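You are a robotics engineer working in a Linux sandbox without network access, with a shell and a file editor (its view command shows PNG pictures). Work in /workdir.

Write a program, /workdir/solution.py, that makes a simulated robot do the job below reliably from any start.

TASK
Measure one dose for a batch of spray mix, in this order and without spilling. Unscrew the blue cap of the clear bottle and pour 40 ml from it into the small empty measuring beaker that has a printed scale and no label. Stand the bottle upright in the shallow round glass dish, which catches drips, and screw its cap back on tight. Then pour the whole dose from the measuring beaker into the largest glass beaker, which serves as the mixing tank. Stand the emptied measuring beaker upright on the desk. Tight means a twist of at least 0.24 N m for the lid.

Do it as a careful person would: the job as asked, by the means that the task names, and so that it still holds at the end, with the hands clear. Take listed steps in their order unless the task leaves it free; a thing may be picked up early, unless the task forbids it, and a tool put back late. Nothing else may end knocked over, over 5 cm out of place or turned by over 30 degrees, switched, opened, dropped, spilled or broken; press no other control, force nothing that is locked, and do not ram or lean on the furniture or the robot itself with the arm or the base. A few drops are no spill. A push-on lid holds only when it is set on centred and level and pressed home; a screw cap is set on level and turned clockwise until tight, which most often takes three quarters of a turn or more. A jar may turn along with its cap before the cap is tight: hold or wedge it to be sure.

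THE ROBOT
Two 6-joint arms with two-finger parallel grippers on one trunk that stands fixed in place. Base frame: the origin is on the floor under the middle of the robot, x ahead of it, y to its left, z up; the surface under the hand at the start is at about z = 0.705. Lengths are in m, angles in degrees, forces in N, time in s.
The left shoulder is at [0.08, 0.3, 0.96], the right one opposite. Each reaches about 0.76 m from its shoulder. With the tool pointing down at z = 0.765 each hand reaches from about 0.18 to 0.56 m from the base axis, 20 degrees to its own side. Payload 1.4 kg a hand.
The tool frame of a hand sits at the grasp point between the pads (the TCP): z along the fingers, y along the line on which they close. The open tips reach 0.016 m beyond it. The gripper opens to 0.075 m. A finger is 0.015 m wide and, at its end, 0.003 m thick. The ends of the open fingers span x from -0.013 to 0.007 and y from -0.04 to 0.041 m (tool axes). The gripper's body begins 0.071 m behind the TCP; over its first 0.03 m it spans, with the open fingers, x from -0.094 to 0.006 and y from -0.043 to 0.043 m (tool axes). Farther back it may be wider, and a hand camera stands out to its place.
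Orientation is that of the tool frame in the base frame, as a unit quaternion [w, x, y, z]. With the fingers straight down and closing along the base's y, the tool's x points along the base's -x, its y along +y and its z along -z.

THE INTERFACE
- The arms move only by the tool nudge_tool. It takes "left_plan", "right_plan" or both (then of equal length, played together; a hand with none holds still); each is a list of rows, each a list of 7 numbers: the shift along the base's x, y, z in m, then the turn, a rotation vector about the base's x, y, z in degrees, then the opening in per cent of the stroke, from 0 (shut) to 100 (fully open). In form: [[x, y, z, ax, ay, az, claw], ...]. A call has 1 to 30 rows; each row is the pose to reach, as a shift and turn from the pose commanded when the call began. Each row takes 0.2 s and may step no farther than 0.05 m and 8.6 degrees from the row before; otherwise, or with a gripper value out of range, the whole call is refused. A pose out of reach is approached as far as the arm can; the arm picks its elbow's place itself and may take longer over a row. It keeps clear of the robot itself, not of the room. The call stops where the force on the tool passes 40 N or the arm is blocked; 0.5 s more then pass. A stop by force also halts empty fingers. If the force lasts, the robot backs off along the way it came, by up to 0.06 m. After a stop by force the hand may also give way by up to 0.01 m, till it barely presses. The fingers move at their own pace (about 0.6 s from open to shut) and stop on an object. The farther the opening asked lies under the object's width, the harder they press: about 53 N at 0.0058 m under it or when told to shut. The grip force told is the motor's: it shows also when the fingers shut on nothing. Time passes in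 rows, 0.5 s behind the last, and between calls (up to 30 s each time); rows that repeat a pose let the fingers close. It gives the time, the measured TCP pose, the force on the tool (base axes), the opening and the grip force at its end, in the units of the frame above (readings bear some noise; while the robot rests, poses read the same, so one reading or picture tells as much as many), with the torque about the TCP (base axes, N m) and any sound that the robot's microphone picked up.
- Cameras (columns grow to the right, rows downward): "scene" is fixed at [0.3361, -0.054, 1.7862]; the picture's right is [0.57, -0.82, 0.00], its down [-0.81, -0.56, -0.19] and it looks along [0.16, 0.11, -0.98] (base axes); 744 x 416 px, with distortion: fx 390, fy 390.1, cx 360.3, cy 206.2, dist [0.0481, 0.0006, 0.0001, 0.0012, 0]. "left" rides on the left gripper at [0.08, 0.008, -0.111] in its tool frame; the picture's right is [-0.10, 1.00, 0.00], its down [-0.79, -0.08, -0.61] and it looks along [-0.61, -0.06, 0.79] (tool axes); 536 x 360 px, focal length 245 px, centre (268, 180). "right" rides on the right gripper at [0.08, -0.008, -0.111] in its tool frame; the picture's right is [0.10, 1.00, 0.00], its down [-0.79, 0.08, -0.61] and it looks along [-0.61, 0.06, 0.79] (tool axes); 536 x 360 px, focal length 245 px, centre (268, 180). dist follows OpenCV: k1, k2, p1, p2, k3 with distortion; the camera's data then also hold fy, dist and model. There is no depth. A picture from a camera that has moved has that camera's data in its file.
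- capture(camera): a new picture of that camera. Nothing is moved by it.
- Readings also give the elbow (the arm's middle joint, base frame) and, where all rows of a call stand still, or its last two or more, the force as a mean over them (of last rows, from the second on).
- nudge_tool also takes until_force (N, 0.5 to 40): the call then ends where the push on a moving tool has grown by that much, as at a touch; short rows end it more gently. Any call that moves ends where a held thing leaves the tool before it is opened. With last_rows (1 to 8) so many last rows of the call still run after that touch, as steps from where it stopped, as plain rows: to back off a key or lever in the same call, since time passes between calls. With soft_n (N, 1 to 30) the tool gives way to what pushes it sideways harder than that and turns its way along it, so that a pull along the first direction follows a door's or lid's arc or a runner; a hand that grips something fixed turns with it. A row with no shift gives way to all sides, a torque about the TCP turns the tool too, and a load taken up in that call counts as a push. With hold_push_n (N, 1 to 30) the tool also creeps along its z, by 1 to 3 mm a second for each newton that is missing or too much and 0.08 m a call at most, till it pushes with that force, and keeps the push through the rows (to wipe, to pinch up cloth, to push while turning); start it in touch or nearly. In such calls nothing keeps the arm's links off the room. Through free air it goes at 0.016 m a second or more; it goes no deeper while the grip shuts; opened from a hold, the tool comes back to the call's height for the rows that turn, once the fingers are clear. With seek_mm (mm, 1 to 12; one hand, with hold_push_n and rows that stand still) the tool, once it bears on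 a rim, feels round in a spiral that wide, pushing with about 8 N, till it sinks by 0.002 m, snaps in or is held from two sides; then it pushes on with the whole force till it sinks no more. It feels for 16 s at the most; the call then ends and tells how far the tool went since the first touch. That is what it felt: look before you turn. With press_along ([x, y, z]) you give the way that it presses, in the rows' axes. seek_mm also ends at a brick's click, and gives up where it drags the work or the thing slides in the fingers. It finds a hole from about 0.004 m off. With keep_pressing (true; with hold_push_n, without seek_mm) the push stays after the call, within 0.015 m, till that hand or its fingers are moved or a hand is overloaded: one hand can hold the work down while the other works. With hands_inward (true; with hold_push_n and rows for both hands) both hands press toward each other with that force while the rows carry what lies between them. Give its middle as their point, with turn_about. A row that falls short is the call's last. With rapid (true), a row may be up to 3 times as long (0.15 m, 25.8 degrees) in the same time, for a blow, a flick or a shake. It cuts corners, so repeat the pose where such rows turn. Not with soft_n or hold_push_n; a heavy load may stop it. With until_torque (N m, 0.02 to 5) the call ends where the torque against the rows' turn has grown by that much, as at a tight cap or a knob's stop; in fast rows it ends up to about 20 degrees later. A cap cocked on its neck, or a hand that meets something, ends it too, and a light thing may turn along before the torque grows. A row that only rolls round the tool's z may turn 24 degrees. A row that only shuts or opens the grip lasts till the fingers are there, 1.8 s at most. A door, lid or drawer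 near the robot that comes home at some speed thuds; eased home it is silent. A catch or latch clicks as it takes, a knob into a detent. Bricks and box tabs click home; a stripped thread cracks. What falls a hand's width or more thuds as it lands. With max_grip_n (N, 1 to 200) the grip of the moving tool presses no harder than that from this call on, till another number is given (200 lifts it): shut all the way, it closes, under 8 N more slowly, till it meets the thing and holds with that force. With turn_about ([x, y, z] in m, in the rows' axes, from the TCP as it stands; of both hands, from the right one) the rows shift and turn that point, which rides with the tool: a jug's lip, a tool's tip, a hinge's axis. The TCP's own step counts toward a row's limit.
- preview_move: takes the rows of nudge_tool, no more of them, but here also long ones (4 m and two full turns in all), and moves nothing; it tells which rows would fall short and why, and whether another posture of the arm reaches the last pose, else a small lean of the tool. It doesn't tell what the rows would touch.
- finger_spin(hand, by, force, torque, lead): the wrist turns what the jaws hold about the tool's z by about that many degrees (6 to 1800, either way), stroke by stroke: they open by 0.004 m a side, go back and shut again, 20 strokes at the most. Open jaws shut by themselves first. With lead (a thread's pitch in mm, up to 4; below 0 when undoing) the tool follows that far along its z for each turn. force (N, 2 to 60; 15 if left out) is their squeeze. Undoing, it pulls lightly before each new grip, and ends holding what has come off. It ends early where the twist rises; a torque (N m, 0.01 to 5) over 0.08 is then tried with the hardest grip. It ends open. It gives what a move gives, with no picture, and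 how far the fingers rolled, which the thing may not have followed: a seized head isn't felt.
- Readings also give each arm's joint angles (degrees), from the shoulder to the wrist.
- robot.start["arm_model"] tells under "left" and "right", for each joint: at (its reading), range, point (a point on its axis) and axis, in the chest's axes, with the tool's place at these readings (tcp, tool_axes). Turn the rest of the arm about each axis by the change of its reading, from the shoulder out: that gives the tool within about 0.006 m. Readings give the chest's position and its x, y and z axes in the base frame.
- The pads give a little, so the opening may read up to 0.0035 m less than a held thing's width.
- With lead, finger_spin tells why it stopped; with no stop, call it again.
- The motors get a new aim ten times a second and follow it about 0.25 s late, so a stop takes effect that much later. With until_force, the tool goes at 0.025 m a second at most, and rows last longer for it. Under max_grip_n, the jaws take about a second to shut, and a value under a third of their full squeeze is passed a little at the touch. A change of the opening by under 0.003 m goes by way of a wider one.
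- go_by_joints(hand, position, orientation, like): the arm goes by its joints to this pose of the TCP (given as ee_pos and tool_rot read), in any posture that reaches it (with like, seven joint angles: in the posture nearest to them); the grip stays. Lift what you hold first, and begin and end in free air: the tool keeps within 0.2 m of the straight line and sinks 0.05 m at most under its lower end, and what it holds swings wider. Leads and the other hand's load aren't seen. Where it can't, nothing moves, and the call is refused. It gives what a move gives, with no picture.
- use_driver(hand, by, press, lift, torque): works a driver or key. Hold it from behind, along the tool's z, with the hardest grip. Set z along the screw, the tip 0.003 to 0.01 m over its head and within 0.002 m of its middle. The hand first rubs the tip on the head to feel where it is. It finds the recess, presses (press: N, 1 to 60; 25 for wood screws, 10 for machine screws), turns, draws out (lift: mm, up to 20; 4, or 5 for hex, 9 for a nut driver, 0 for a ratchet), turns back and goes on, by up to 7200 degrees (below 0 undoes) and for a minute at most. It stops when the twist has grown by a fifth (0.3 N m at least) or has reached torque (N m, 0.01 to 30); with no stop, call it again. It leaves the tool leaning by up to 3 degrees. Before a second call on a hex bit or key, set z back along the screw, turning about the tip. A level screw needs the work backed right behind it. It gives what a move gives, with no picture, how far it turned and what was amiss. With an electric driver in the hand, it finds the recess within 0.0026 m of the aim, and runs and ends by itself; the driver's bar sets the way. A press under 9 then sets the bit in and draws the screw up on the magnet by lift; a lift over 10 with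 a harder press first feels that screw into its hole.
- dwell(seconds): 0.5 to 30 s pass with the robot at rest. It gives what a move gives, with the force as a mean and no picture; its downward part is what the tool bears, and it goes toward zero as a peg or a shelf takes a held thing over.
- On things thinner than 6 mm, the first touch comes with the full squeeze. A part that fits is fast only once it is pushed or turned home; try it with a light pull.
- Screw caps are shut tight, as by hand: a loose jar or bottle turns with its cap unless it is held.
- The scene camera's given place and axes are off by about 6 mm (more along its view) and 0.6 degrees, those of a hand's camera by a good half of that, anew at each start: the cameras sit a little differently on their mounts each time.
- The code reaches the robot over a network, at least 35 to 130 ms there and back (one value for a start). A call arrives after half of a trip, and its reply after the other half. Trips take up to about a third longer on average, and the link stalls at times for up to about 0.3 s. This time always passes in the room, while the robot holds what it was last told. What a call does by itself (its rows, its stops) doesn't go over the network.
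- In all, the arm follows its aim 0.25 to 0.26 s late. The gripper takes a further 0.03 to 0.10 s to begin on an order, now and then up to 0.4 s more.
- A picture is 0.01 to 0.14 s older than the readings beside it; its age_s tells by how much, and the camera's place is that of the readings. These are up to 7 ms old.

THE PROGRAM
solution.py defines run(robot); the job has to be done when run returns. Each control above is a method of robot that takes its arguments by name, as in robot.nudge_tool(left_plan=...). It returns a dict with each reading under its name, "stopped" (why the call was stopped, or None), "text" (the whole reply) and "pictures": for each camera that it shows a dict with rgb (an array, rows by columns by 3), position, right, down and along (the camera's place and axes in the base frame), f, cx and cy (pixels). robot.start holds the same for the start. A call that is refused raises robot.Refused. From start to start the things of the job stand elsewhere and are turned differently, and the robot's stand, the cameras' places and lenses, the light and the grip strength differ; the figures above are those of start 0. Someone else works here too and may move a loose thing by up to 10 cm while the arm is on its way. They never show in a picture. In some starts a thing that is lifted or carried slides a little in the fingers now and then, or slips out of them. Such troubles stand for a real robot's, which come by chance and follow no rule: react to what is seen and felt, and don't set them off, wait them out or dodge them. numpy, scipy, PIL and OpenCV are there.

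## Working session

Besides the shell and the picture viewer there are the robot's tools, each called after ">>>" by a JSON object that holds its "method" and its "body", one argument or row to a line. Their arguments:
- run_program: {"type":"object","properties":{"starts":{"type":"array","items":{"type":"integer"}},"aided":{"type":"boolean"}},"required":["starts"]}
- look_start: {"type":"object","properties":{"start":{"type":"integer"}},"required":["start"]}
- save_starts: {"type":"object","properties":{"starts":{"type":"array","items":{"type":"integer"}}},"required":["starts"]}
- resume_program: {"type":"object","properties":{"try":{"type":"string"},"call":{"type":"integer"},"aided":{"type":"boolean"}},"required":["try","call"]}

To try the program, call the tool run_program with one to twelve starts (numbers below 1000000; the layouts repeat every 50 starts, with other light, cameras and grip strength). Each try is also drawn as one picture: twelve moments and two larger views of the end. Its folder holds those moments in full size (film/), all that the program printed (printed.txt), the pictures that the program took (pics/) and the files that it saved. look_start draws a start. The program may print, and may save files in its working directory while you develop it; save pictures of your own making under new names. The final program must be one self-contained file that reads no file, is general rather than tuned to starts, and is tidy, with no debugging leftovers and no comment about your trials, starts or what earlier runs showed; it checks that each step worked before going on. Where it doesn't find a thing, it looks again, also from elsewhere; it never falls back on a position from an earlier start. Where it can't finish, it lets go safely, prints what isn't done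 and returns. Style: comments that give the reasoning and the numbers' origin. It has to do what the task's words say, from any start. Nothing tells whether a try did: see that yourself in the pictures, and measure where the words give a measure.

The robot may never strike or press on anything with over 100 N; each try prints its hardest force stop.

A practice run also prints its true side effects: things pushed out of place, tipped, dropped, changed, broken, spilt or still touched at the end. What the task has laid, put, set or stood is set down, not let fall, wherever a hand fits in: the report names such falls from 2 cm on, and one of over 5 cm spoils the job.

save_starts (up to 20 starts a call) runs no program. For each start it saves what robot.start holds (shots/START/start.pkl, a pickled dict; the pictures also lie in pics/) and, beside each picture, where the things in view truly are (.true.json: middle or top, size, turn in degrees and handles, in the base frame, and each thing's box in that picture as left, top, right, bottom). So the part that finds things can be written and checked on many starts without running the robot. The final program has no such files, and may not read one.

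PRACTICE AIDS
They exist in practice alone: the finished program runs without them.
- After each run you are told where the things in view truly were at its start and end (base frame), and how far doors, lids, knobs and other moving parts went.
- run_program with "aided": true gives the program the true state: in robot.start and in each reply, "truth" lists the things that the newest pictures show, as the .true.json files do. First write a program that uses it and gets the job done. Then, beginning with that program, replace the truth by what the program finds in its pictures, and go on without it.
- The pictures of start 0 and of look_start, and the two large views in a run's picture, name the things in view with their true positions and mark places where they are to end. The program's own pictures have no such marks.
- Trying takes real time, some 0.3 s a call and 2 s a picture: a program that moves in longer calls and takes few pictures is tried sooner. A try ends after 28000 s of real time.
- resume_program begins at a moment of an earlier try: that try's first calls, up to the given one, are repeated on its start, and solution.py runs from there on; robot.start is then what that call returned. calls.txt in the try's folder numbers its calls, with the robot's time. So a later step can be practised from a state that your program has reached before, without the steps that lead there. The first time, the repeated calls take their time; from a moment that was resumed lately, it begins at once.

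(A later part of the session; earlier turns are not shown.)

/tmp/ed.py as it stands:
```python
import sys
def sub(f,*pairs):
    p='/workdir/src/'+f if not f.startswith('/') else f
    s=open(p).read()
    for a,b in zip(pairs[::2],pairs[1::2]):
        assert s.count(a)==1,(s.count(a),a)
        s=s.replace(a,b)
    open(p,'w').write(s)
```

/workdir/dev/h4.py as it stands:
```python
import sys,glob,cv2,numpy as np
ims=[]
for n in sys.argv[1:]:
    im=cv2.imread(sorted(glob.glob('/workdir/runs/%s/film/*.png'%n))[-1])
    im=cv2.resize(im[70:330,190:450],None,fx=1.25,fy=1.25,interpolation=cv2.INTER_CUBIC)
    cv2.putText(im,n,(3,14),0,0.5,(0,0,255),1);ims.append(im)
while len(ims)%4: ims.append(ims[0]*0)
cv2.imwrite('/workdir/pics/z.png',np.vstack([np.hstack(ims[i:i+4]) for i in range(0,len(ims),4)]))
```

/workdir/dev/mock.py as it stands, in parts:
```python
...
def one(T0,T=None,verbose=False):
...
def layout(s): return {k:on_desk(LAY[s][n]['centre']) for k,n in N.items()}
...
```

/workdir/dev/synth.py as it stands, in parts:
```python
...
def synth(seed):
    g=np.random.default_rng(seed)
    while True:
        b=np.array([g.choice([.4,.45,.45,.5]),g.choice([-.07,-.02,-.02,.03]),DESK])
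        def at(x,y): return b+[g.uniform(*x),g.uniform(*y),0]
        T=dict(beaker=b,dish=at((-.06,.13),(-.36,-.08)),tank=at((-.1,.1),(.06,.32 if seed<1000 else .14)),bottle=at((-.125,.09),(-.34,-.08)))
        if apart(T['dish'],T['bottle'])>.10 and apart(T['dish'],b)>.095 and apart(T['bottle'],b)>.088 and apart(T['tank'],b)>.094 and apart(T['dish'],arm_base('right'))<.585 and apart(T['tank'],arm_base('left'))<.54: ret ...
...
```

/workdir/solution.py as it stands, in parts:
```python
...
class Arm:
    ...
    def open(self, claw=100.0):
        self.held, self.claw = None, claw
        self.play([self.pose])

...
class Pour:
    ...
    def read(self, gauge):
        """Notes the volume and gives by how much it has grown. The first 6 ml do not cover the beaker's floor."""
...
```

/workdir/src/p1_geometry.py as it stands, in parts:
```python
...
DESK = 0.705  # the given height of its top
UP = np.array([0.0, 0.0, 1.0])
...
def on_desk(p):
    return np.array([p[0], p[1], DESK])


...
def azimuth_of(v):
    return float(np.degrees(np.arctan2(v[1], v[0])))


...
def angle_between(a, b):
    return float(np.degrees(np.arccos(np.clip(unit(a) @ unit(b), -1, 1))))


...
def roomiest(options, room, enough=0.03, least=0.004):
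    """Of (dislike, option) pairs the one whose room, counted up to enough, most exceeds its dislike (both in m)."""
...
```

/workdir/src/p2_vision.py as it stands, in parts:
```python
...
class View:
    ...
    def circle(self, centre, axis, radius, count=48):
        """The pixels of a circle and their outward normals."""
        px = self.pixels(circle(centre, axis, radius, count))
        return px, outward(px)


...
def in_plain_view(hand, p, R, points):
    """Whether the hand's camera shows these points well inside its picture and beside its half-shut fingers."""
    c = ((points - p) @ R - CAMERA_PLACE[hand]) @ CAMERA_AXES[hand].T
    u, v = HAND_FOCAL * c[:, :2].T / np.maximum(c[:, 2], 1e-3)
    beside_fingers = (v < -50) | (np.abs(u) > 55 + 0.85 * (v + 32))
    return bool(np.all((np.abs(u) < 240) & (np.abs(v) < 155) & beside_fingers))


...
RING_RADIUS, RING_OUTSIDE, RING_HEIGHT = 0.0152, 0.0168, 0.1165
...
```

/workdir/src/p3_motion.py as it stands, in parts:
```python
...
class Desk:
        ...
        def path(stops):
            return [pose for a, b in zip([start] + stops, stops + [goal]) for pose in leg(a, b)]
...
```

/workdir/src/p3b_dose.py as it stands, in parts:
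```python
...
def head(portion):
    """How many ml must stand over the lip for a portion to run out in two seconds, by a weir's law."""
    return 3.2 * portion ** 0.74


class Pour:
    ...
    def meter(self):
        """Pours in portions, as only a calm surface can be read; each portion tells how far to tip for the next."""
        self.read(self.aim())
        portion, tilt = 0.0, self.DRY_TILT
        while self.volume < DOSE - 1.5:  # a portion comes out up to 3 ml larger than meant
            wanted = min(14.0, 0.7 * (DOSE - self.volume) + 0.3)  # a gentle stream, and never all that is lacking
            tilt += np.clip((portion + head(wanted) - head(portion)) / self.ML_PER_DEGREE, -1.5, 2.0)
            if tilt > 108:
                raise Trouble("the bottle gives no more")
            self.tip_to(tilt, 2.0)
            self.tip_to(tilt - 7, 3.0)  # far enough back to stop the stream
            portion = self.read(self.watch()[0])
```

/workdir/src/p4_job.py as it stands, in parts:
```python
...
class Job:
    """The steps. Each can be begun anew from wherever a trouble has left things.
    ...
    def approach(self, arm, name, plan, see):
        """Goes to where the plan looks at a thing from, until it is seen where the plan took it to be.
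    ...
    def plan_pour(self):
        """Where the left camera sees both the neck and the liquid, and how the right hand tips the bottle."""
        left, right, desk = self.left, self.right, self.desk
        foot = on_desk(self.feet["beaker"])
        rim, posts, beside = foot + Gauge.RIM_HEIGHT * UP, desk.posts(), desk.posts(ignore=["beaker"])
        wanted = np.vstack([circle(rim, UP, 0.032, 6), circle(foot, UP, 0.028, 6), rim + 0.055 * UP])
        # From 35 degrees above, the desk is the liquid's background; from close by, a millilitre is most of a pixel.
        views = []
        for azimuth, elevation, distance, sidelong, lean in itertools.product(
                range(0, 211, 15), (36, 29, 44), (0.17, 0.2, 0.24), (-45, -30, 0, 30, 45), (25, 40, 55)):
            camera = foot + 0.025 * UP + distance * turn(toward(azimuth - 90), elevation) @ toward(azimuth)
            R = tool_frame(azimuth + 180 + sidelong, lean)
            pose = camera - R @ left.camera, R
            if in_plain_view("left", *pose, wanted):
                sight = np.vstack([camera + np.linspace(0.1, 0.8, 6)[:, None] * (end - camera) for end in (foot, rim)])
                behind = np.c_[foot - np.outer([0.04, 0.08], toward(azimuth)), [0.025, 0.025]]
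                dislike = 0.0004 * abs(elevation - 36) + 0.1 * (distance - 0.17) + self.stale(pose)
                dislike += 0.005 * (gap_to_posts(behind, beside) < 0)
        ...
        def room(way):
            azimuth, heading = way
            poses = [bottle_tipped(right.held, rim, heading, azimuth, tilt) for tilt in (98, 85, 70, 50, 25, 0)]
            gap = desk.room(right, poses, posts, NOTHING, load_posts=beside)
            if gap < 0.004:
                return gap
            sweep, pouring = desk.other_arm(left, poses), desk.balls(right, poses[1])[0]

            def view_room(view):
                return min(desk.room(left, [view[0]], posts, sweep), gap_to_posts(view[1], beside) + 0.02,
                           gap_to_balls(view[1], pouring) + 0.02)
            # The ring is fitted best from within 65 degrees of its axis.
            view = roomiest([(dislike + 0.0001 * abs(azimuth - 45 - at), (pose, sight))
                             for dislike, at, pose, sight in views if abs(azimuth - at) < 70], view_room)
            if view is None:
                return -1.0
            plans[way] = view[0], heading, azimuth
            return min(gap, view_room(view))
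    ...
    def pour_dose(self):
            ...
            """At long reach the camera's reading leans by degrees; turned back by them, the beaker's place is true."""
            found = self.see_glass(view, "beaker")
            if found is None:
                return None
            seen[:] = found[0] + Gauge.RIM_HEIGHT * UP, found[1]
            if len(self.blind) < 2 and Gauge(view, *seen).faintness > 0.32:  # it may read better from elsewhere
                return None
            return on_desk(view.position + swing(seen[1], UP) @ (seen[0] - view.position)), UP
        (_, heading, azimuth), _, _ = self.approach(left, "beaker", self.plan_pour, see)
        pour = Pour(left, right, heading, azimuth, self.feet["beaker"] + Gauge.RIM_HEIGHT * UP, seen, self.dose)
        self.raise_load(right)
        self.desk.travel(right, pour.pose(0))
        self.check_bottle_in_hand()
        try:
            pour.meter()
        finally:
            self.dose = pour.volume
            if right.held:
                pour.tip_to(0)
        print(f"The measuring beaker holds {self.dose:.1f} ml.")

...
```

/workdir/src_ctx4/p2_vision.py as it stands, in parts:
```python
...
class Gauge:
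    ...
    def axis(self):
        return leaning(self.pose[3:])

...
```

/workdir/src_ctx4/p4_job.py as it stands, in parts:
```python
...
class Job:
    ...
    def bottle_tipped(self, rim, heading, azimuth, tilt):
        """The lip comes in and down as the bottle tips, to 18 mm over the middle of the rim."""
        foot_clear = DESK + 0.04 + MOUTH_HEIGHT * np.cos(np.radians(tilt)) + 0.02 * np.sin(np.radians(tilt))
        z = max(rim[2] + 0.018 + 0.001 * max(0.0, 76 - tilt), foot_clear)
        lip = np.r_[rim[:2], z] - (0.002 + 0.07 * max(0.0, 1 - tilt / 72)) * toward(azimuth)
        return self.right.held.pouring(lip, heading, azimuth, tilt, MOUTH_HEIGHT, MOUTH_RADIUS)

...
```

View /workdir/pics/z.png

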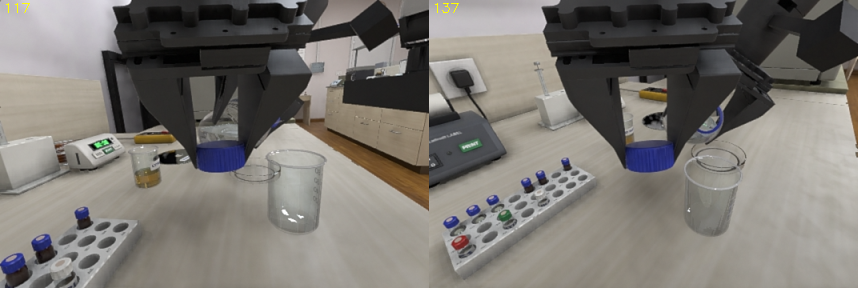

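```bash
cd /workdir; sed -n 108,122p src/p2_vision.py; python - <<'E'
import sys; sys.path.insert(0,'/tmp')
from ed import sub
sub('/workdir/src/p4_job.py',
"""            # The ring is fitted best from within 65 degrees of its axis.
            view = roomiest([(dislike + 0.0001 * abs(azimuth - 45 - at), (pose, sight))
                             for dislike, at, pose, sight in views if abs(azimuth - at) < 70], view_room)
""",
"""            # The ring is fitted best from within 65 degrees of its axis, and not behind the left hand's fingers.
            p, R = poses[2]
            ring = circle(p + R @ (right.held.foot + RING_HEIGHT * right.held.axis), R @ right.held.axis, 0.012, 4)
            view = roomiest([(dislike + 0.0001 * abs(azimuth - 45 - at) + 0.01 * (not in_plain_view("left", *pose, ring)),
                              (pose, sight)) for dislike, at, pose, sight in views if abs(azimuth - at) < 70], view_room)
""",
"""        (_, heading, azimuth), _, _ = self.approach(left, "beaker", self.plan_pour, see)
""",
"""        (_, heading, azimuth), view, _ = self.approach(left, "beaker", self.plan_pour, see)
""",
"""            pour.meter()
        finally:
""",
"""            pour.meter()
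        except Trouble:
            self.blind.append(view.position)
            raise
        finally:
""")
sub('/workdir/src/p3b_dose.py',
"""            tilt += np.clip((portion + head(wanted) - head(portion)) / self.ML_PER_DEGREE, -1.5, 2.0)
""",
"""            least = min(1.5, 0.45 * wanted)  # a portion that reads smaller may have been misread by that much
            tilt += np.clip((portion + head(wanted) - head(max(portion, least))) / self.ML_PER_DEGREE, -1.5, 2.0)
""")
E
awk 'length>120{print FILENAME":"FNR}' src/*.py
```

```text
    rays = np.c_[tips / HAND_FOCAL, [1, 1]] @ CAMERA_AXES[hand]
    rays /= np.hypot(rays[:, 0], rays[:, 2])[:, None]
    seen = rays * TIP_SPAN / (rays[1, 1] - rays[0, 1])
    if np.linalg.norm((seen[1] - seen[0])[[0, 2]]) > 0.002:  # not a mirrored pair, so not the fingers
        return CAMERA_PLACE[hand]
    return TIP_MIDDLE - seen.mean(0)


def in_plain_view(hand, p, R, points):
    """Whether the hand's camera shows these points well inside its picture and beside its half-shut fingers."""
    c = ((points - p) @ R - CAMERA_PLACE[hand]) @ CAMERA_AXES[hand].T
    u, v = HAND_FOCAL * c[:, :2].T / np.maximum(c[:, 2], 1e-3)
    beside_fingers = (v < -50) | (np.abs(u) > 55 + 0.85 * (v + 32))
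    return bool(np.all((np.abs(u) < 240) & (np.abs(v) < 155) & beside_fingers))

src/p4_job.py:667
src/p4_job.py:668
```

```bash
cd /workdir; python - <<'E'
import sys; sys.path.insert(0,'/tmp')
from ed import sub
sub('/workdir/src/p4_job.py',
"""            view = roomiest([(dislike + 0.0001 * abs(azimuth - 45 - at) + 0.01 * (not in_plain_view("left", *pose, ring)),
                              (pose, sight)) for dislike, at, pose, sight in views if abs(azimuth - at) < 70], view_room)
""",
"""            options = [(dislike + 0.0001 * abs(azimuth - 45 - at) - 0.01 * (in_plain_view("left", *pose, ring) - 1),
                        (pose, sight)) for dislike, at, pose, sight in views if abs(azimuth - at) < 70]
            view = roomiest(options, view_room)
""")
sub('/workdir/src/p4_job.py','- 0.01 * (in_plain_view("left", *pose, ring) - 1),','+ 0.01 * (not in_plain_view("left", *pose, ring)),')
E
awk 'length>120{print FILENAME":"FNR}' src/*.py; cd dev; cat > h6.py <<'E'
import sys,functools
sys.argv=['x']
from synth import *
import mock
print=functools.partial(print,file=sys.__stdout__)
class Stop(BaseException): pass
pp=Job.plan_pour
def probe(self):
    t=time.time();pose,h,az=pp(self);foot=on_desk(self.feet['beaker']);c=pose[0]+pose[1]@self.left.camera-foot-.025*UP
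    p,R=bottle_tipped(self.right.held,foot+.0705*UP,h,az,70);ring=circle(p+R@(self.right.held.foot+RING_HEIGHT*self.right.held.axis),R@self.right.held.axis,.012,4)
    print('az%.0f btw%.0f | view at%.0f el%.0f d%.2f sl%.0f lean%.0f'%(az,az-h,azimuth_of(c),90-angle_between(c,UP),np.linalg.norm(c),(azimuth_of(pose[1][:,2])-azimuth_of(c))%360-180,angle_between(pose[1][:,2],-UP)),in_plain_view('left',*pose,ring),'room %.0f'%(1000*LOG[-1][1]),'%.1fs'%(time.time()-t));raise Stop
Job.plan_pour=probe
P=lambda *a: np.array([*a,DESK])
Ls=[layout(s) for s in range(20)]+[dict(bottle=P(.301,-.203),beaker=P(.4,.03),dish=P(.436,-.099),tank=P(.321,.224))]+[synth(s) for s in (1011,1015,1057,1008,1019)]
for k,T in enumerate(Ls):
    print(k,end=' ')
    try: one(T)
    except Stop: pass
E
python h6.py
```

```text
0 az136 btw35 | view at90 el36 d0.24 sl45 lean25 True room 28 0.2s
1 az134 btw35 | view at90 el36 d0.24 sl45 lean25 True room 31 0.2s
2 az151 btw58 | view at90 el36 d0.24 sl45 lean25 True room 23 0.3s
3 az136 btw35 | view at75 el36 d0.24 sl-30 lean25 True room 28 0.2s
4 az136 btw35 | view at105 el36 d0.24 sl45 lean25 True room 26 0.2s
5 az117 btw35 | view at105 el36 d0.24 sl45 lean25 True room 20 0.3s
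6 az136 btw35 | view at90 el36 d0.24 sl45 lean25 True room 28 0.1s
7 az136 btw35 | view at90 el36 d0.24 sl45 lean25 True room 28 0.2s
8 az129 btw35 | view at90 el36 d0.24 sl45 lean25 True room 25 0.3s
9 az143 btw58 | view at90 el29 d0.24 sl30 lean40 False room 26 0.4s
10 az136 btw35 | view at90 el36 d0.24 sl45 lean25 True room 26 0.1s
11 az131 btw35 | view at75 el36 d0.24 sl-30 lean25 True room 31 0.1s
12 az117 btw35 | view at105 el36 d0.24 sl45 lean25 True room 20 0.3s
13 az136 btw35 | view at75 el36 d0.24 sl-30 lean25 True room 28 0.1s
14 az134 btw35 | view at120 el36 d0.24 sl45 lean25 True room 31 0.1s
15 az131 btw35 | view at90 el36 d0.24 sl45 lean25 True room 30 0.1s
16 az122 btw35 | view at90 el29 d0.24 sl-30 lean25 True room 11 0.4s
17 az125 btw35 | view at90 el36 d0.24 sl45 lean25 True room 24 0.2s
18 az131 btw35 | view at90 el36 d0.24 sl45 lean25 True room 30 0.1s
19 az136 btw35 | view at90 el36 d0.24 sl45 lean25 True room 28 0.1s
20 az129 btw35 | view at90 el36 d0.24 sl45 lean25 True room 26 0.2s
21 az166 btw73 | view at105 el36 d0.24 sl45 lean25 True room 20 0.3s
22 az166 btw73 | view at105 el36 d0.24 sl45 lean25 True room 21 0.3s
23 az147 btw58 | view at90 el36 d0.24 sl45 lean25 True room 16 0.3s
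24 az146 btw65 | view at90 el36 d0.24 sl45 lean25 True room 11 0.6s
25 az122 btw35 | view at90 el36 d0.24 sl45 lean25 True room 11 0.4s
```

```bash
cd /workdir; sed -i 's/range(0, 211, 15), (36, 29, 44)/range(0, 181, 15), (36, 29, 44)/' src/p4_job.py; (cd dev; python mock.py 0 2 9 16 | cut -c1-120); cat src/p1_*.py src/p2_*.py src/p3_*.py src/p3b_*.py src/p4_*.py > solution.py; python -c "compile(open('solution.py').read(),'s','exec')"; cp solution.py dev/clean_026.py; rm -rf src_bak12b; cp -r src src_bak12b; grep -c "" solution.py
```

```text
0 39.9 ml.   dv0.17 t283 c190 p62 cpu3 spare11 W(0.43,-0.11) drag0.12 plan_station:18 plan_emptying:18
2 39.9 ml.   dv0.17 t292 c197 p63 cpu3 spare8 W(0.36,-0.16) drag0.16 plan_station:18 plan_beaker_grip:13 plan_emptying:1
9 39.9 ml.   dv0.17 t292 c192 p62 cpu2 spare4 W(0.42,-0.16) drag0.20 plan_station:17 withdraw:18 plan_beaker_grip:18 pla
16 39.9 ml.   dv0.17 t293 c197 p63 cpu3 spare3 W(0.41,-0.06) drag0.21 plan_pour:11 plan_emptying:7 choose_beaker_arm:12
2087
```

>>> {"method": "run_program", "body": {
  "starts": [32,33,34,35,36,37,38,39,40,41,42,43]
}}

```text
start 32: the program ran to its end; ended at 359 s after 336 calls; force stops 0; side effects: none; picture: runs/026_start32/film.png
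truly, at the start (base frame, m): working methanol bottle middle [0.354, -0.248, 0.771], turned -63.0 degrees; one hundred millilitre beaker middle [0.45, 0.03, 0.741], turned -90.0 degrees; petri dish middle [0.512, -0.208, 0.712], turned -14.0 degrees; large beaker middle [0.393, 0.151, 0.768], turned -34.0 degrees; preparation desk middle [0.7, 0.375, 0.354], turned -90.0 degrees; lid middle [0.354, -0.248, 0.833], turned -63.0 degrees; red-capped sample vial middle [0.62, 0.22, 0.725], turned -110.0 degrees; green-capped standard vial middle [0.62, 0.18, 0.725], turned -101.0 degrees; white bench wipe middle [0.644, 0.368, 0.708], its own corners [[0.57, 0.436, 0.708], [0.576, 0.299, 0.71], [0.714, 0.3, 0.708], [0.707, 0.438, 0.71]], 100% lying open; white-capped blank vial middle [0.62, 0.14, 0.725], turned -74.0 degrees; sample vial middle [0.66, 0.22, 0.725], turned -72.0 degrees; sample vial middle [0.66, 0.2, 0.725], turned -85.0 degrees; blank data disc middle [0.66, -0.2, 0.706], turned -107.0 degrees; sample vial middle [0.66, 0.18, 0.725], turned -98.0 degrees; vial rack of the day middle [0.64, 0.15, 0.714], turned -90.0 degrees; sample vial middle [0.66, 0.14, 0.725], turned -107.0 degrees
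truly, at the end (base frame, m): working methanol bottle middle [0.518, -0.2, 0.775], turned -56.0 degrees; one hundred millilitre beaker middle [0.452, 0.029, 0.741], turned -90.0 degrees; petri dish middle [0.512, -0.198, 0.712], turned -4.0 degrees; large beaker middle [0.393, 0.151, 0.768], turned -34.0 degrees; preparation desk middle [0.7, 0.375, 0.354], turned -90.0 degrees; lid middle [0.518, -0.2, 0.837], turned -31.0 degrees; white chromatograph oven door middle [0.357, -0.803, 0.957], turned to 0.0 degrees (shut 0.0, open 100.0)
truly, parts that move: white chromatograph oven door turns from 0 (shut) to 100 (open) degrees: 0 at the start, 0 to 0 on the way, 0 at the end; sniffer switch turns from -7 (shut) to 7 (open) degrees: -7 at the start, -7 to -7 on the way, -7 at the end; timer min key slides from 0 (shut) to 2 (open) mm: -0 at the start, -0 to -0 on the way, -0 at the end; timer start key slides from 0 (shut) to 2 (open) mm: -0 at the start, -0 to -0 on the way, -0 at the end; timer clear key slides from 0 (shut) to 2 (open) mm: -0 at the start, -0 to -0 on the way, -0 at the end
The measuring beaker holds 39.3 ml.
The job is done.

start 33: the program ran to its end; ended at 388 s after 318 calls; force stops 0; side effects: none; picture: runs/026_start33/film.png
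truly, at the start (base frame, m): working methanol bottle middle [0.408, -0.348, 0.771], turned -126.0 degrees; one hundred millilitre beaker middle [0.45, -0.02, 0.741], turned -90.0 degrees; petri dish middle [0.525, -0.259, 0.712], turned -77.0 degrees; large beaker middle [0.395, 0.266, 0.768], turned 129.0 degrees; preparation desk middle [0.7, 0.325, 0.354], turned -90.0 degrees; lid middle [0.408, -0.348, 0.833], turned -126.0 degrees; red-capped sample vial middle [0.62, 0.17, 0.725], turned -110.0 degrees; white bench wipe middle [0.644, 0.318, 0.708], its own corners [[0.57, 0.386, 0.708], [0.576, 0.249, 0.71], [0.714, 0.25, 0.708], [0.707, 0.388, 0.71]], 100% lying open; green-capped standard vial middle [0.62, 0.13, 0.725], turned -101.0 degrees; blank data disc middle [0.66, -0.25, 0.706], turned -107.0 degrees; sample vial middle [0.66, 0.17, 0.725], turned -72.0 degrees; sample vial middle [0.66, 0.15, 0.725], turned -85.0 degrees; white-capped blank vial middle [0.62, 0.09, 0.725], turned -74.0 degrees; sample vial middle [0.66, 0.13, 0.725], turned -98.0 degrees; solvent beaker middle [0.63, 0.52, 0.741], turned -90.0 degrees; vial rack of the day middle [0.64, 0.1, 0.714], turned -90.0 degrees
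truly, at the end (base frame, m): working methanol bottle middle [0.528, -0.251, 0.775], turned -123.0 degrees; one hundred millilitre beaker middle [0.453, -0.022, 0.741], turned -81.0 degrees; petri dish middle [0.522, -0.247, 0.712], turned -83.0 degrees; large beaker middle [0.395, 0.266, 0.768], turned 129.0 degrees; preparation desk middle [0.7, 0.325, 0.354], turned -90.0 degrees; lid middle [0.528, -0.251, 0.837], turned -82.0 degrees
truly, parts that move: sniffer switch turns from -7 (shut) to 7 (open) degrees: -7 at the start, -7 to -7 on the way, -7 at the end; timer clear key slides from 0 (shut) to 2 (open) mm: -0 at the start, -0 to -0 on the way, -0 at the end; timer start key slides from 0 (shut) to 2 (open) mm: -0 at the start, -0 to -0 on the way, -0 at the end; timer min key slides from 0 (shut) to 2 (open) mm: -0 at the start, -0 to -0 on the way, -0 at the end
The measuring beaker holds 39.0 ml.
The job is done.

start 34: the program ran to its end; ended at 360 s after 317 calls; force stops 0; side effects: none; picture: runs/026_start34/film.png
truly, at the start (base frame, m): working methanol bottle middle [0.354, -0.202, 0.771], turned -112.0 degrees; one hundred millilitre beaker middle [0.4, 0.03, 0.741], turned -90.0 degrees; petri dish middle [0.472, -0.196, 0.712], turned -151.0 degrees; large beaker middle [0.412, 0.142, 0.768], turned 65.0 degrees; preparation desk middle [0.65, 0.375, 0.354], turned -90.0 degrees; lid middle [0.354, -0.202, 0.833], turned -112.0 degrees; red-capped sample vial middle [0.57, 0.22, 0.725], turned -110.0 degrees; green-capped standard vial middle [0.57, 0.18, 0.725], turned -101.0 degrees; white bench wipe middle [0.594, 0.368, 0.708], its own corners [[0.52, 0.436, 0.708], [0.526, 0.299, 0.71], [0.664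, 0.3, 0.708], [0.657, 0.438, 0.71]], 100% lying open; sample vial middle [0.61, 0.22, 0.725], turned -72.0 degrees; sample vial middle [0.61, 0.2, 0.725], turned -85.0 degrees; white-capped blank vial middle [0.57, 0.14, 0.725], turned -74.0 degrees; sample vial middle [0.61, 0.18, 0.725], turned -98.0 degrees; blank data disc middle [0.61, -0.2, 0.706], turned -107.0 degrees; vial rack of the day middle [0.59, 0.15, 0.714], turned -90.0 degrees; sample vial middle [0.61, 0.14, 0.725], turned -107.0 degrees
truly, at the end (base frame, m): working methanol bottle middle [0.471, -0.187, 0.775], turned -122.0 degrees; one hundred millilitre beaker middle [0.4, 0.033, 0.741], turned -90.0 degrees; petri dish middle [0.466, -0.184, 0.712], turned -148.0 degrees; large beaker middle [0.412, 0.142, 0.768], turned 65.0 degrees; preparation desk middle [0.65, 0.375, 0.354], turned -90.0 degrees; lid middle [0.471, -0.187, 0.837], turned -83.0 degrees; white chromatograph oven door middle [0.307, -0.803, 0.957], turned to 0.0 degrees (shut 0.0, open 100.0)
truly, parts that move: white chromatograph oven door turns from 0 (shut) to 100 (open) degrees: 0 at the start, 0 to 0 on the way, 0 at the end; sniffer switch turns from -7 (shut) to 7 (open) degrees: -7 at the start, -7 to -7 on the way, -7 at the end; timer clear key slides from 0 (shut) to 2 (open) mm: -0 at the start, -0 to -0 on the way, -0 at the end; timer start key slides from 0 (shut) to 2 (open) mm: -0 at the start, -0 to -0 on the way, -0 at the end; timer min key slides from 0 (shut) to 2 (open) mm: -0 at the start, -0 to -0 on the way, -0 at the end
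The measuring beaker holds 39.2 ml.
The job is done.

start 35: the program ran to its end; ended at 403 s after 349 calls; force stops 0; side effects: none; picture: runs/026_start35/film.png
truly, at the start (base frame, m): working methanol bottle middle [0.47, -0.326, 0.771], turned -90.0 degrees; one hundred millilitre beaker middle [0.5, -0.02, 0.741], turned -90.0 degrees; petri dish middle [0.566, -0.254, 0.712], turned -100.0 degrees; large beaker middle [0.441, 0.112, 0.768], turned 61.0 degrees; preparation desk middle [0.75, 0.325, 0.354], turned -90.0 degrees; white chromatograph oven door middle [0.407, -0.853, 0.957], turned to 0.0 degrees (shut 0.0, open 100.0); lid middle [0.47, -0.326, 0.833], turned -90.0 degrees; red-capped sample vial middle [0.67, 0.17, 0.725], turned -110.0 degrees; white bench wipe middle [0.694, 0.318, 0.708], its own corners [[0.62, 0.386, 0.708], [0.626, 0.249, 0.71], [0.764, 0.25, 0.708], [0.757, 0.388, 0.71]], 100% lying open; green-capped standard vial middle [0.67, 0.13, 0.725], turned -101.0 degrees; sample vial middle [0.71, 0.17, 0.725], turned -72.0 degrees; white-capped blank vial middle [0.67, 0.09, 0.725], turned -74.0 degrees; sample vial middle [0.71, 0.15, 0.725], turned -85.0 degrees; solvent beaker middle [0.68, 0.52, 0.741], turned -90.0 degrees; sample vial middle [0.71, 0.13, 0.725], turned -98.0 degrees; vial rack of the day middle [0.69, 0.1, 0.714], turned -90.0 degrees
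truly, at the end (base frame, m): working methanol bottle middle [0.57, -0.244, 0.775], turned -83.0 degrees; one hundred millilitre beaker middle [0.505, -0.02, 0.741], turned -90.0 degrees; petri dish middle [0.564, -0.241, 0.712], turned -96.0 degrees; large beaker middle [0.441, 0.112, 0.768], turned 61.0 degrees; preparation desk middle [0.75, 0.325, 0.354], turned -90.0 degrees; lid middle [0.57, -0.244, 0.837], turned -97.0 degrees
truly, parts that move: white chromatograph oven door turns from 0 (shut) to 100 (open) degrees: 0 at the start, 0 to 0 on the way, 0 at the end; sniffer switch turns from -7 (shut) to 7 (open) degrees: -7 at the start, -7 to -7 on the way, -7 at the end; timer clear key slides from 0 (shut) to 2 (open) mm: -0 at the start, -0 to -0 on the way, -0 at the end; timer start key slides from 0 (shut) to 2 (open) mm: -0 at the start, -0 to -0 on the way, -0 at the end; timer min key slides from 0 (shut) to 2 (open) mm: -0 at the start, -0 to -0 on the way, -0 at the end
The measuring beaker holds 38.8 ml.
The job is done.

start 36: the program ran to its end; ended at 386 s after 337 calls; force stops 0; side effects: none; picture: runs/026_start36/film.png
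truly, at the start (base frame, m): working methanol bottle middle [0.407, -0.32, 0.771], turned 10.0 degrees; one hundred millilitre beaker middle [0.45, -0.07, 0.741], turned -90.0 degrees; petri dish middle [0.52, -0.363, 0.712], turned 90.0 degrees; large beaker middle [0.409, 0.102, 0.768], turned -115.0 degrees; preparation desk middle [0.7, 0.275, 0.354], turned -90.0 degrees; lid middle [0.407, -0.32, 0.833], turned 10.0 degrees; white bench wipe middle [0.644, 0.268, 0.708], its own corners [[0.57, 0.336, 0.708], [0.576, 0.199, 0.71], [0.714, 0.2, 0.708], [0.707, 0.338, 0.71]], 100% lying open; blank data disc middle [0.66, -0.3, 0.706], turned -107.0 degrees; solvent beaker middle [0.63, 0.47, 0.741], turned -90.0 degrees; red-capped sample vial middle [0.62, 0.12, 0.725], turned -110.0 degrees; extract beaker middle [0.66, -0.15, 0.735], turned -90.0 degrees; green-capped standard vial middle [0.62, 0.08, 0.725], turned -101.0 degrees; sample vial middle [0.66, 0.12, 0.725], turned -72.0 degrees; sample vial middle [0.66, 0.1, 0.725], turned -85.0 degrees; sample vial middle [0.66, 0.08, 0.725], turned -98.0 degrees; white-capped blank vial middle [0.62, 0.04, 0.725], turned -74.0 degrees
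truly, at the end (base frame, m): working methanol bottle middle [0.526, -0.354, 0.775], turned 14.0 degrees; one hundred millilitre beaker middle [0.462, -0.081, 0.741], turned -93.0 degrees; petri dish middle [0.525, -0.347, 0.712], turned 92.0 degrees; large beaker middle [0.409, 0.102, 0.768], turned -115.0 degrees; preparation desk middle [0.7, 0.275, 0.354], turned -90.0 degrees; lid middle [0.526, -0.354, 0.837], turned 15.0 degrees
truly, parts that move: sniffer switch turns from -7 (shut) to 7 (open) degrees: -7 at the start, -7 to -7 on the way, -7 at the end; timer clear key slides from 0 (shut) to 2 (open) mm: -0 at the start, -0 to -0 on the way, -0 at the end; timer start key slides from 0 (shut) to 2 (open) mm: -0 at the start, -0 to -0 on the way, -0 at the end; timer min key slides from 0 (shut) to 2 (open) mm: -0 at the start, -0 to -0 on the way, -0 at the end; label print key slides from 0 (shut) to 2 (open) mm: -0 at the start, -0 to -0 on the way, -0 at the end; label printer switch turns from -7 (shut) to 7 (open) degrees: -7 at the start, -7 to -7 on the way, -7 at the end; syringe plunger slides from 0 (shut) to 40 (open) mm: -0 at the start, -0 to -0 on the way, -0 at the end
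The measuring beaker holds 40.4 ml.
The job is done.

start 37: the program ran to its end; ended at 364 s after 332 calls; force stops 0; side effects: none; picture: runs/026_start37/film.png
truly, at the start (base frame, m): working methanol bottle middle [0.391, -0.103, 0.771], turned -162.0 degrees; one hundred millilitre beaker middle [0.45, -0.02, 0.741], turned -90.0 degrees; petri dish middle [0.542, -0.123, 0.712], turned 168.0 degrees; large beaker middle [0.46, 0.187, 0.768], turned 74.0 degrees; preparation desk middle [0.7, 0.325, 0.354], turned -90.0 degrees; lid middle [0.391, -0.103, 0.833], turned -162.0 degrees; white bench wipe middle [0.644, 0.318, 0.708], its own corners [[0.57, 0.386, 0.708], [0.576, 0.249, 0.71], [0.714, 0.25, 0.708], [0.707, 0.388, 0.71]], 100% lying open; red-capped sample vial middle [0.62, 0.17, 0.725], turned -110.0 degrees; blank data disc middle [0.66, -0.25, 0.706], turned -107.0 degrees; green-capped standard vial middle [0.62, 0.13, 0.725], turned -101.0 degrees; sample vial middle [0.66, 0.17, 0.725], turned -72.0 degrees; sample vial middle [0.66, 0.15, 0.725], turned -85.0 degrees; white-capped blank vial middle [0.62, 0.09, 0.725], turned -74.0 degrees; solvent beaker middle [0.63, 0.52, 0.741], turned -90.0 degrees; sample vial middle [0.66, 0.13, 0.725], turned -98.0 degrees; vial rack of the day middle [0.64, 0.1, 0.714], turned -90.0 degrees
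truly, at the end (base frame, m): working methanol bottle middle [0.536, -0.112, 0.775], turned -175.0 degrees; one hundred millilitre beaker middle [0.455, -0.023, 0.741], turned -89.0 degrees; petri dish middle [0.529, -0.111, 0.712], turned 173.0 degrees; large beaker middle [0.46, 0.187, 0.768], turned 74.0 degrees; preparation desk middle [0.7, 0.325, 0.354], turned -90.0 degrees
truly, parts that move: timer min key slides from 0 (shut) to 2 (open) mm: -0 at the start, -0 to -0 on the way, -0 at the end; timer start key slides from 0 (shut) to 2 (open) mm: -0 at the start, -0 to -0 on the way, -0 at the end
The measuring beaker holds 39.3 ml.
The job is done.

start 38: the program ran to its end; ended at 353 s after 281 calls; force stops 0; side effects: none; picture: runs/026_start38/film.png
truly, at the start (base frame, m): working methanol bottle middle [0.397, -0.323, 0.771], turned 52.0 degrees; one hundred millilitre beaker middle [0.45, -0.02, 0.741], turned -90.0 degrees; petri dish middle [0.52, -0.132, 0.712], turned -79.0 degrees; large beaker middle [0.483, 0.171, 0.768], turned 60.0 degrees; preparation desk middle [0.7, 0.325, 0.354], turned -90.0 degrees; lid middle [0.397, -0.323, 0.833], turned 52.0 degrees; red-capped sample vial middle [0.62, 0.17, 0.725], turned -110.0 degrees; white bench wipe middle [0.644, 0.318, 0.708], its own corners [[0.57, 0.386, 0.708], [0.576, 0.249, 0.71], [0.714, 0.25, 0.708], [0.707, 0.388, 0.71]], 100% lying open; blank data disc middle [0.66, -0.25, 0.706], turned -107.0 degrees; green-capped standard vial middle [0.62, 0.13, 0.725], turned -101.0 degrees; sample vial middle [0.66, 0.17, 0.725], turned -72.0 degrees; sample vial middle [0.66, 0.15, 0.725], turned -85.0 degrees; white-capped blank vial middle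 [0.62, 0.09, 0.725], turned -74.0 degrees; sample vial middle [0.66, 0.13, 0.725], turned -98.0 degrees; solvent beaker middle [0.63, 0.52, 0.741], turned -90.0 degrees; vial rack of the day middle [0.64, 0.1, 0.714], turned -90.0 degrees
truly, at the end (base frame, m): working methanol bottle middle [0.516, -0.121, 0.775], turned 75.0 degrees; one hundred millilitre beaker middle [0.455, -0.018, 0.741], turned -79.0 degrees; petri dish middle [0.509, -0.122, 0.712], turned -75.0 degrees; large beaker middle [0.483, 0.171, 0.768], turned 60.0 degrees; preparation desk middle [0.7, 0.325, 0.354], turned -90.0 degrees; lid middle [0.516, -0.121, 0.837], turned 105.0 degrees
truly, parts that move: timer clear key slides from 0 (shut) to 2 (open) mm: -0 at the start, -0 to -0 on the way, -0 at the end; sniffer switch turns from -7 (shut) to 7 (open) degrees: -7 at the start, -7 to -7 on the way, -7 at the end; timer start key slides from 0 (shut) to 2 (open) mm: -0 at the start, -0 to -0 on the way, -0 at the end; timer min key slides from 0 (shut) to 2 (open) mm: -0 at the start, -0 to -0 on the way, -0 at the end
The measuring beaker holds 39.6 ml.
The job is done.

start 39: the program ran to its end; ended at 354 s after 307 calls; force stops 0; side effects: none; picture: runs/026_start39/film.png
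truly, at the start (base frame, m): working methanol bottle middle [0.374, -0.068, 0.771], turned 24.0 degrees; one hundred millilitre beaker middle [0.45, 0.03, 0.741], turned -90.0 degrees; petri dish middle [0.478, -0.229, 0.712], turned 173.0 degrees; large beaker middle [0.389, 0.222, 0.768], turned -164.0 degrees; preparation desk middle [0.7, 0.375, 0.354], turned -90.0 degrees; lid middle [0.374, -0.068, 0.833], turned 24.0 degrees; red-capped sample vial middle [0.62, 0.22, 0.725], turned -110.0 degrees; green-capped standard vial middle [0.62, 0.18, 0.725], turned -101.0 degrees; white bench wipe middle [0.644, 0.368, 0.708], its own corners [[0.57, 0.436, 0.708], [0.576, 0.299, 0.71], [0.714, 0.3, 0.708], [0.707, 0.438, 0.71]], 100% lying open; white-capped blank vial middle [0.62, 0.14, 0.725], turned -74.0 degrees; sample vial middle [0.66, 0.22, 0.725], turned -72.0 degrees; sample vial middle [0.66, 0.2, 0.725], turned -85.0 degrees; sample vial middle [0.66, 0.18, 0.725], turned -98.0 degrees; vial rack of the day middle [0.64, 0.15, 0.714], turned -90.0 degrees; blank data disc middle [0.66, -0.2, 0.706], turned -107.0 degrees; sample vial middle [0.66, 0.14, 0.725], turned -107.0 degrees
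truly, at the end (base frame, m): working methanol bottle middle [0.478, -0.224, 0.775], turned -5.0 degrees; one hundred millilitre beaker middle [0.455, 0.028, 0.741], turned -90.0 degrees; petri dish middle [0.479, -0.217, 0.712], turned 177.0 degrees; large beaker middle [0.389, 0.222, 0.768], turned -164.0 degrees; preparation desk middle [0.7, 0.375, 0.354], turned -90.0 degrees; lid middle [0.478, -0.224, 0.837], turned 27.0 degrees; white chromatograph oven door middle [0.357, -0.803, 0.957], turned to 0.0 degrees (shut 0.0, open 100.0)
truly, parts that move: white chromatograph oven door turns from 0 (shut) to 100 (open) degrees: 0 at the start, 0 to 0 on the way, 0 at the end; timer start key slides from 0 (shut) to 2 (open) mm: -0 at the start, -0 to -0 on the way, -0 at the end; timer min key slides from 0 (shut) to 2 (open) mm: -0 at the start, -0 to -0 on the way, -0 at the end; sniffer switch turns from -7 (shut) to 7 (open) degrees: -7 at the start, -7 to -7 on the way, -7 at the end; timer clear key slides from 0 (shut) to 2 (open) mm: -0 at the start, -0 to -0 on the way, -0 at the end
The measuring beaker holds 39.0 ml.
The job is done.

start 40: the program ran to its end; ended at 356 s after 296 calls; force stops 0; side effects: none; picture: runs/026_start40/film.png
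truly, at the start (base frame, m): working methanol bottle middle [0.433, -0.204, 0.771], turned -114.0 degrees; one hundred millilitre beaker middle [0.4, -0.07, 0.741], turned -90.0 degrees; petri dish middle [0.481, -0.331, 0.712], turned -93.0 degrees; large beaker middle [0.315, 0.148, 0.768], turned 46.0 degrees; preparation desk middle [0.65, 0.275, 0.354], turned -90.0 degrees; lid middle [0.433, -0.204, 0.833], turned -114.0 degrees; white bench wipe middle [0.594, 0.268, 0.708], its own corners [[0.52, 0.336, 0.708], [0.526, 0.199, 0.71], [0.664, 0.2, 0.708], [0.657, 0.338, 0.71]], 100% lying open; blank data disc middle [0.61, -0.3, 0.706], turned -107.0 degrees; solvent beaker middle [0.58, 0.47, 0.741], turned -90.0 degrees; red-capped sample vial middle [0.57, 0.12, 0.725], turned -110.0 degrees; extract beaker middle [0.61, -0.15, 0.735], turned -90.0 degrees; sample vial middle [0.61, 0.12, 0.725], turned -72.0 degrees; green-capped standard vial middle [0.57, 0.08, 0.725], turned -101.0 degrees; sample vial middle [0.61, 0.1, 0.725], turned -85.0 degrees; sample vial middle [0.61, 0.08, 0.725], turned -98.0 degrees; white-capped blank vial middle [0.57, 0.04, 0.725], turned -74.0 degrees
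truly, at the end (base frame, m): working methanol bottle middle [0.489, -0.322, 0.775], turned -135.0 degrees; one hundred millilitre beaker middle [0.403, -0.072, 0.741], turned -90.0 degrees; petri dish middle [0.488, -0.315, 0.712], turned -88.0 degrees; large beaker middle [0.315, 0.148, 0.768], turned 46.0 degrees; preparation desk middle [0.65, 0.275, 0.354], turned -90.0 degrees; lid middle [0.489, -0.322, 0.837], turned -98.0 degrees; solvent beaker middle [0.58, 0.47, 0.741], turned -90.0 degrees
truly, parts that move: timer min key slides from 0 (shut) to 2 (open) mm: -0 at the start, -0 to -0 on the way, -0 at the end; timer start key slides from 0 (shut) to 2 (open) mm: -0 at the start, -0 to -0 on the way, -0 at the end; timer clear key slides from 0 (shut) to 2 (open) mm: -0 at the start, -0 to -0 on the way, -0 at the end; label print key slides from 0 (shut) to 2 (open) mm: -0 at the start, -0 to -0 on the way, -0 at the end; label printer switch turns from -7 (shut) to 7 (open) degrees: -7 at the start, -7 to -7 on the way, -7 at the end; sniffer switch turns from -7 (shut) to 7 (open) degrees: -7 at the start, -7 to -7 on the way, -7 at the end
The measuring beaker holds 40.6 ml.
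The job is done.

start 41: the program ran to its end; ended at 357 s after 301 calls; force stops 0; side effects: none; picture: runs/026_start41/film.png
truly, at the start (base frame, m): working methanol bottle middle [0.39, -0.273, 0.771], turned -100.0 degrees; one hundred millilitre beaker middle [0.5, -0.07, 0.741], turned -90.0 degrees; petri dish middle [0.538, -0.19, 0.712], turned -86.0 degrees; large beaker middle [0.391, 0.128, 0.768], turned 93.0 degrees; preparation desk middle [0.75, 0.275, 0.354], turned -90.0 degrees; lid middle [0.39, -0.273, 0.833], turned -100.0 degrees; white bench wipe middle [0.694, 0.268, 0.708], its own corners [[0.62, 0.336, 0.708], [0.626, 0.199, 0.71], [0.764, 0.2, 0.708], [0.757, 0.338, 0.71]], 100% lying open; blank data disc middle [0.71, -0.3, 0.706], turned -107.0 degrees; red-capped sample vial middle [0.67, 0.12, 0.725], turned -110.0 degrees; extract beaker middle [0.71, -0.15, 0.735], turned -90.0 degrees; green-capped standard vial middle [0.67, 0.08, 0.725], turned -101.0 degrees; sample vial middle [0.71, 0.12, 0.725], turned -72.0 degrees; sample vial middle [0.71, 0.1, 0.725], turned -85.0 degrees; white-capped blank vial middle [0.67, 0.04, 0.725], turned -74.0 degrees; sample vial middle [0.71, 0.08, 0.725], turned -98.0 degrees; vial rack of the day middle [0.69, 0.05, 0.714], turned -90.0 degrees
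truly, at the end (base frame, m): working methanol bottle middle [0.54, -0.179, 0.775], turned -89.0 degrees; one hundred millilitre beaker middle [0.5, -0.074, 0.741], turned -94.0 degrees; petri dish middle [0.533, -0.177, 0.712], turned -85.0 degrees; large beaker middle [0.391, 0.128, 0.768], turned 93.0 degrees; preparation desk middle [0.75, 0.275, 0.354], turned -90.0 degrees; lid middle [0.54, -0.179, 0.837], turned -60.0 degrees
truly, parts that move: timer min key slides from 0 (shut) to 2 (open) mm: -0 at the start, -0 to -0 on the way, -0 at the end; timer start key slides from 0 (shut) to 2 (open) mm: -0 at the start, -0 to -0 on the way, -0 at the end
The measuring beaker holds 38.8 ml.
The job is done.

start 42: the program ran to its end; ended at 387 s after 294 calls; force stops 0; side effects: none; picture: runs/026_start42/film.png
truly, at the start (base frame, m): working methanol bottle middle [0.354, -0.129, 0.771], turned 171.0 degrees; one hundred millilitre beaker middle [0.45, -0.02, 0.741], turned -90.0 degrees; petri dish middle [0.514, -0.297, 0.712], turned -116.0 degrees; large beaker middle [0.427, 0.263, 0.768], turned -62.0 degrees; preparation desk middle [0.7, 0.325, 0.354], turned -90.0 degrees; lid middle [0.354, -0.129, 0.833], turned 171.0 degrees; red-capped sample vial middle [0.62, 0.17, 0.725], turned -110.0 degrees; white bench wipe middle [0.644, 0.318, 0.708], its own corners [[0.57, 0.386, 0.708], [0.576, 0.249, 0.71], [0.714, 0.25, 0.708], [0.707, 0.388, 0.71]], 100% lying open; blank data disc middle [0.66, -0.25, 0.706], turned -107.0 degrees; green-capped standard vial middle [0.62, 0.13, 0.725], turned -101.0 degrees; sample vial middle [0.66, 0.17, 0.725], turned -72.0 degrees; sample vial middle [0.66, 0.15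, 0.725], turned -85.0 degrees; white-capped blank vial middle [0.62, 0.09, 0.725], turned -74.0 degrees; sample vial middle [0.66, 0.13, 0.725], turned -98.0 degrees; solvent beaker middle [0.63, 0.52, 0.741], turned -90.0 degrees; vial rack of the day middle [0.64, 0.1, 0.714], turned -90.0 degrees
truly, at the end (base frame, m): working methanol bottle middle [0.519, -0.289, 0.775], turned 140.0 degrees; one hundred millilitre beaker middle [0.455, -0.018, 0.741], turned -84.0 degrees; petri dish middle [0.517, -0.283, 0.712], turned -108.0 degrees; large beaker middle [0.427, 0.263, 0.768], turned -62.0 degrees; preparation desk middle [0.7, 0.325, 0.354], turned -90.0 degrees; lid middle [0.519, -0.289, 0.837], turned 162.0 degrees
truly, parts that move: sniffer switch turns from -7 (shut) to 7 (open) degrees: -7 at the start, -7 to -7 on the way, -7 at the end; timer min key slides from 0 (shut) to 2 (open) mm: -0 at the start, -0 to -0 on the way, -0 at the end; timer start key slides from 0 (shut) to 2 (open) mm: -0 at the start, -0 to -0 on the way, -0 at the end; timer clear key slides from 0 (shut) to 2 (open) mm: -0 at the start, -0 to -0 on the way, -0 at the end
The measuring beaker holds 40.0 ml.
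The job is done.

start 43: the program ran to its end; ended at 381 s after 307 calls; force stops 0; side effects: none; picture: runs/026_start43/film.png
truly, at the start (base frame, m): working methanol bottle middle [0.407, -0.157, 0.771], turned 153.0 degrees; one hundred millilitre beaker middle [0.5, -0.02, 0.741], turned -90.0 degrees; petri dish middle [0.559, -0.249, 0.712], turned 135.0 degrees; large beaker middle [0.475, 0.244, 0.768], turned -169.0 degrees; preparation desk middle [0.75, 0.325, 0.354], turned -90.0 degrees; lid middle [0.407, -0.157, 0.833], turned 153.0 degrees; red-capped sample vial middle [0.67, 0.17, 0.725], turned -110.0 degrees; white bench wipe middle [0.694, 0.318, 0.708], its own corners [[0.62, 0.386, 0.708], [0.626, 0.249, 0.71], [0.764, 0.25, 0.708], [0.757, 0.388, 0.71]], 100% lying open; green-capped standard vial middle [0.67, 0.13, 0.725], turned -101.0 degrees; blank data disc middle [0.71, -0.25, 0.706], turned -107.0 degrees; sample vial middle [0.71, 0.17, 0.725], turned -72.0 degrees; white-capped blank vial middle [0.67, 0.09, 0.725], turned -74.0 degrees; sample vial middle [0.71, 0.15, 0.725], turned -85.0 degrees; solvent beaker middle [0.68, 0.52, 0.741], turned -90.0 degrees; sample vial middle [0.71, 0.13, 0.725], turned -98.0 degrees; vial rack of the day middle [0.69, 0.1, 0.714], turned -90.0 degrees
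truly, at the end (base frame, m): working methanol bottle middle [0.566, -0.243, 0.775], turned 149.0 degrees; one hundred millilitre beaker middle [0.502, -0.024, 0.741], turned -90.0 degrees; petri dish middle [0.561, -0.238, 0.712], turned 140.0 degrees; large beaker middle [0.475, 0.244, 0.768], turned -170.0 degrees; preparation desk middle [0.75, 0.325, 0.354], turned -90.0 degrees; lid middle [0.566, -0.243, 0.837], turned 163.0 degrees
truly, parts that move: timer min key slides from 0 (shut) to 2 (open) mm: -0 at the start, -0 to -0 on the way, -0 at the end; timer start key slides from 0 (shut) to 2 (open) mm: -0 at the start, -0 to -0 on the way, -0 at the end; timer clear key slides from 0 (shut) to 2 (open) mm: -0 at the start, -0 to -0 on the way, -0 at the end; sniffer switch turns from -7 (shut) to 7 (open) degrees: -7 at the start, -7 to -7 on the way, -7 at the end
The measuring beaker holds 41.4 ml.
The job is done.
```

```bash
cd /workdir
cd dev; python h4.py $(cd ../runs; ls -d 026_*)
```

```text
(no output)
```

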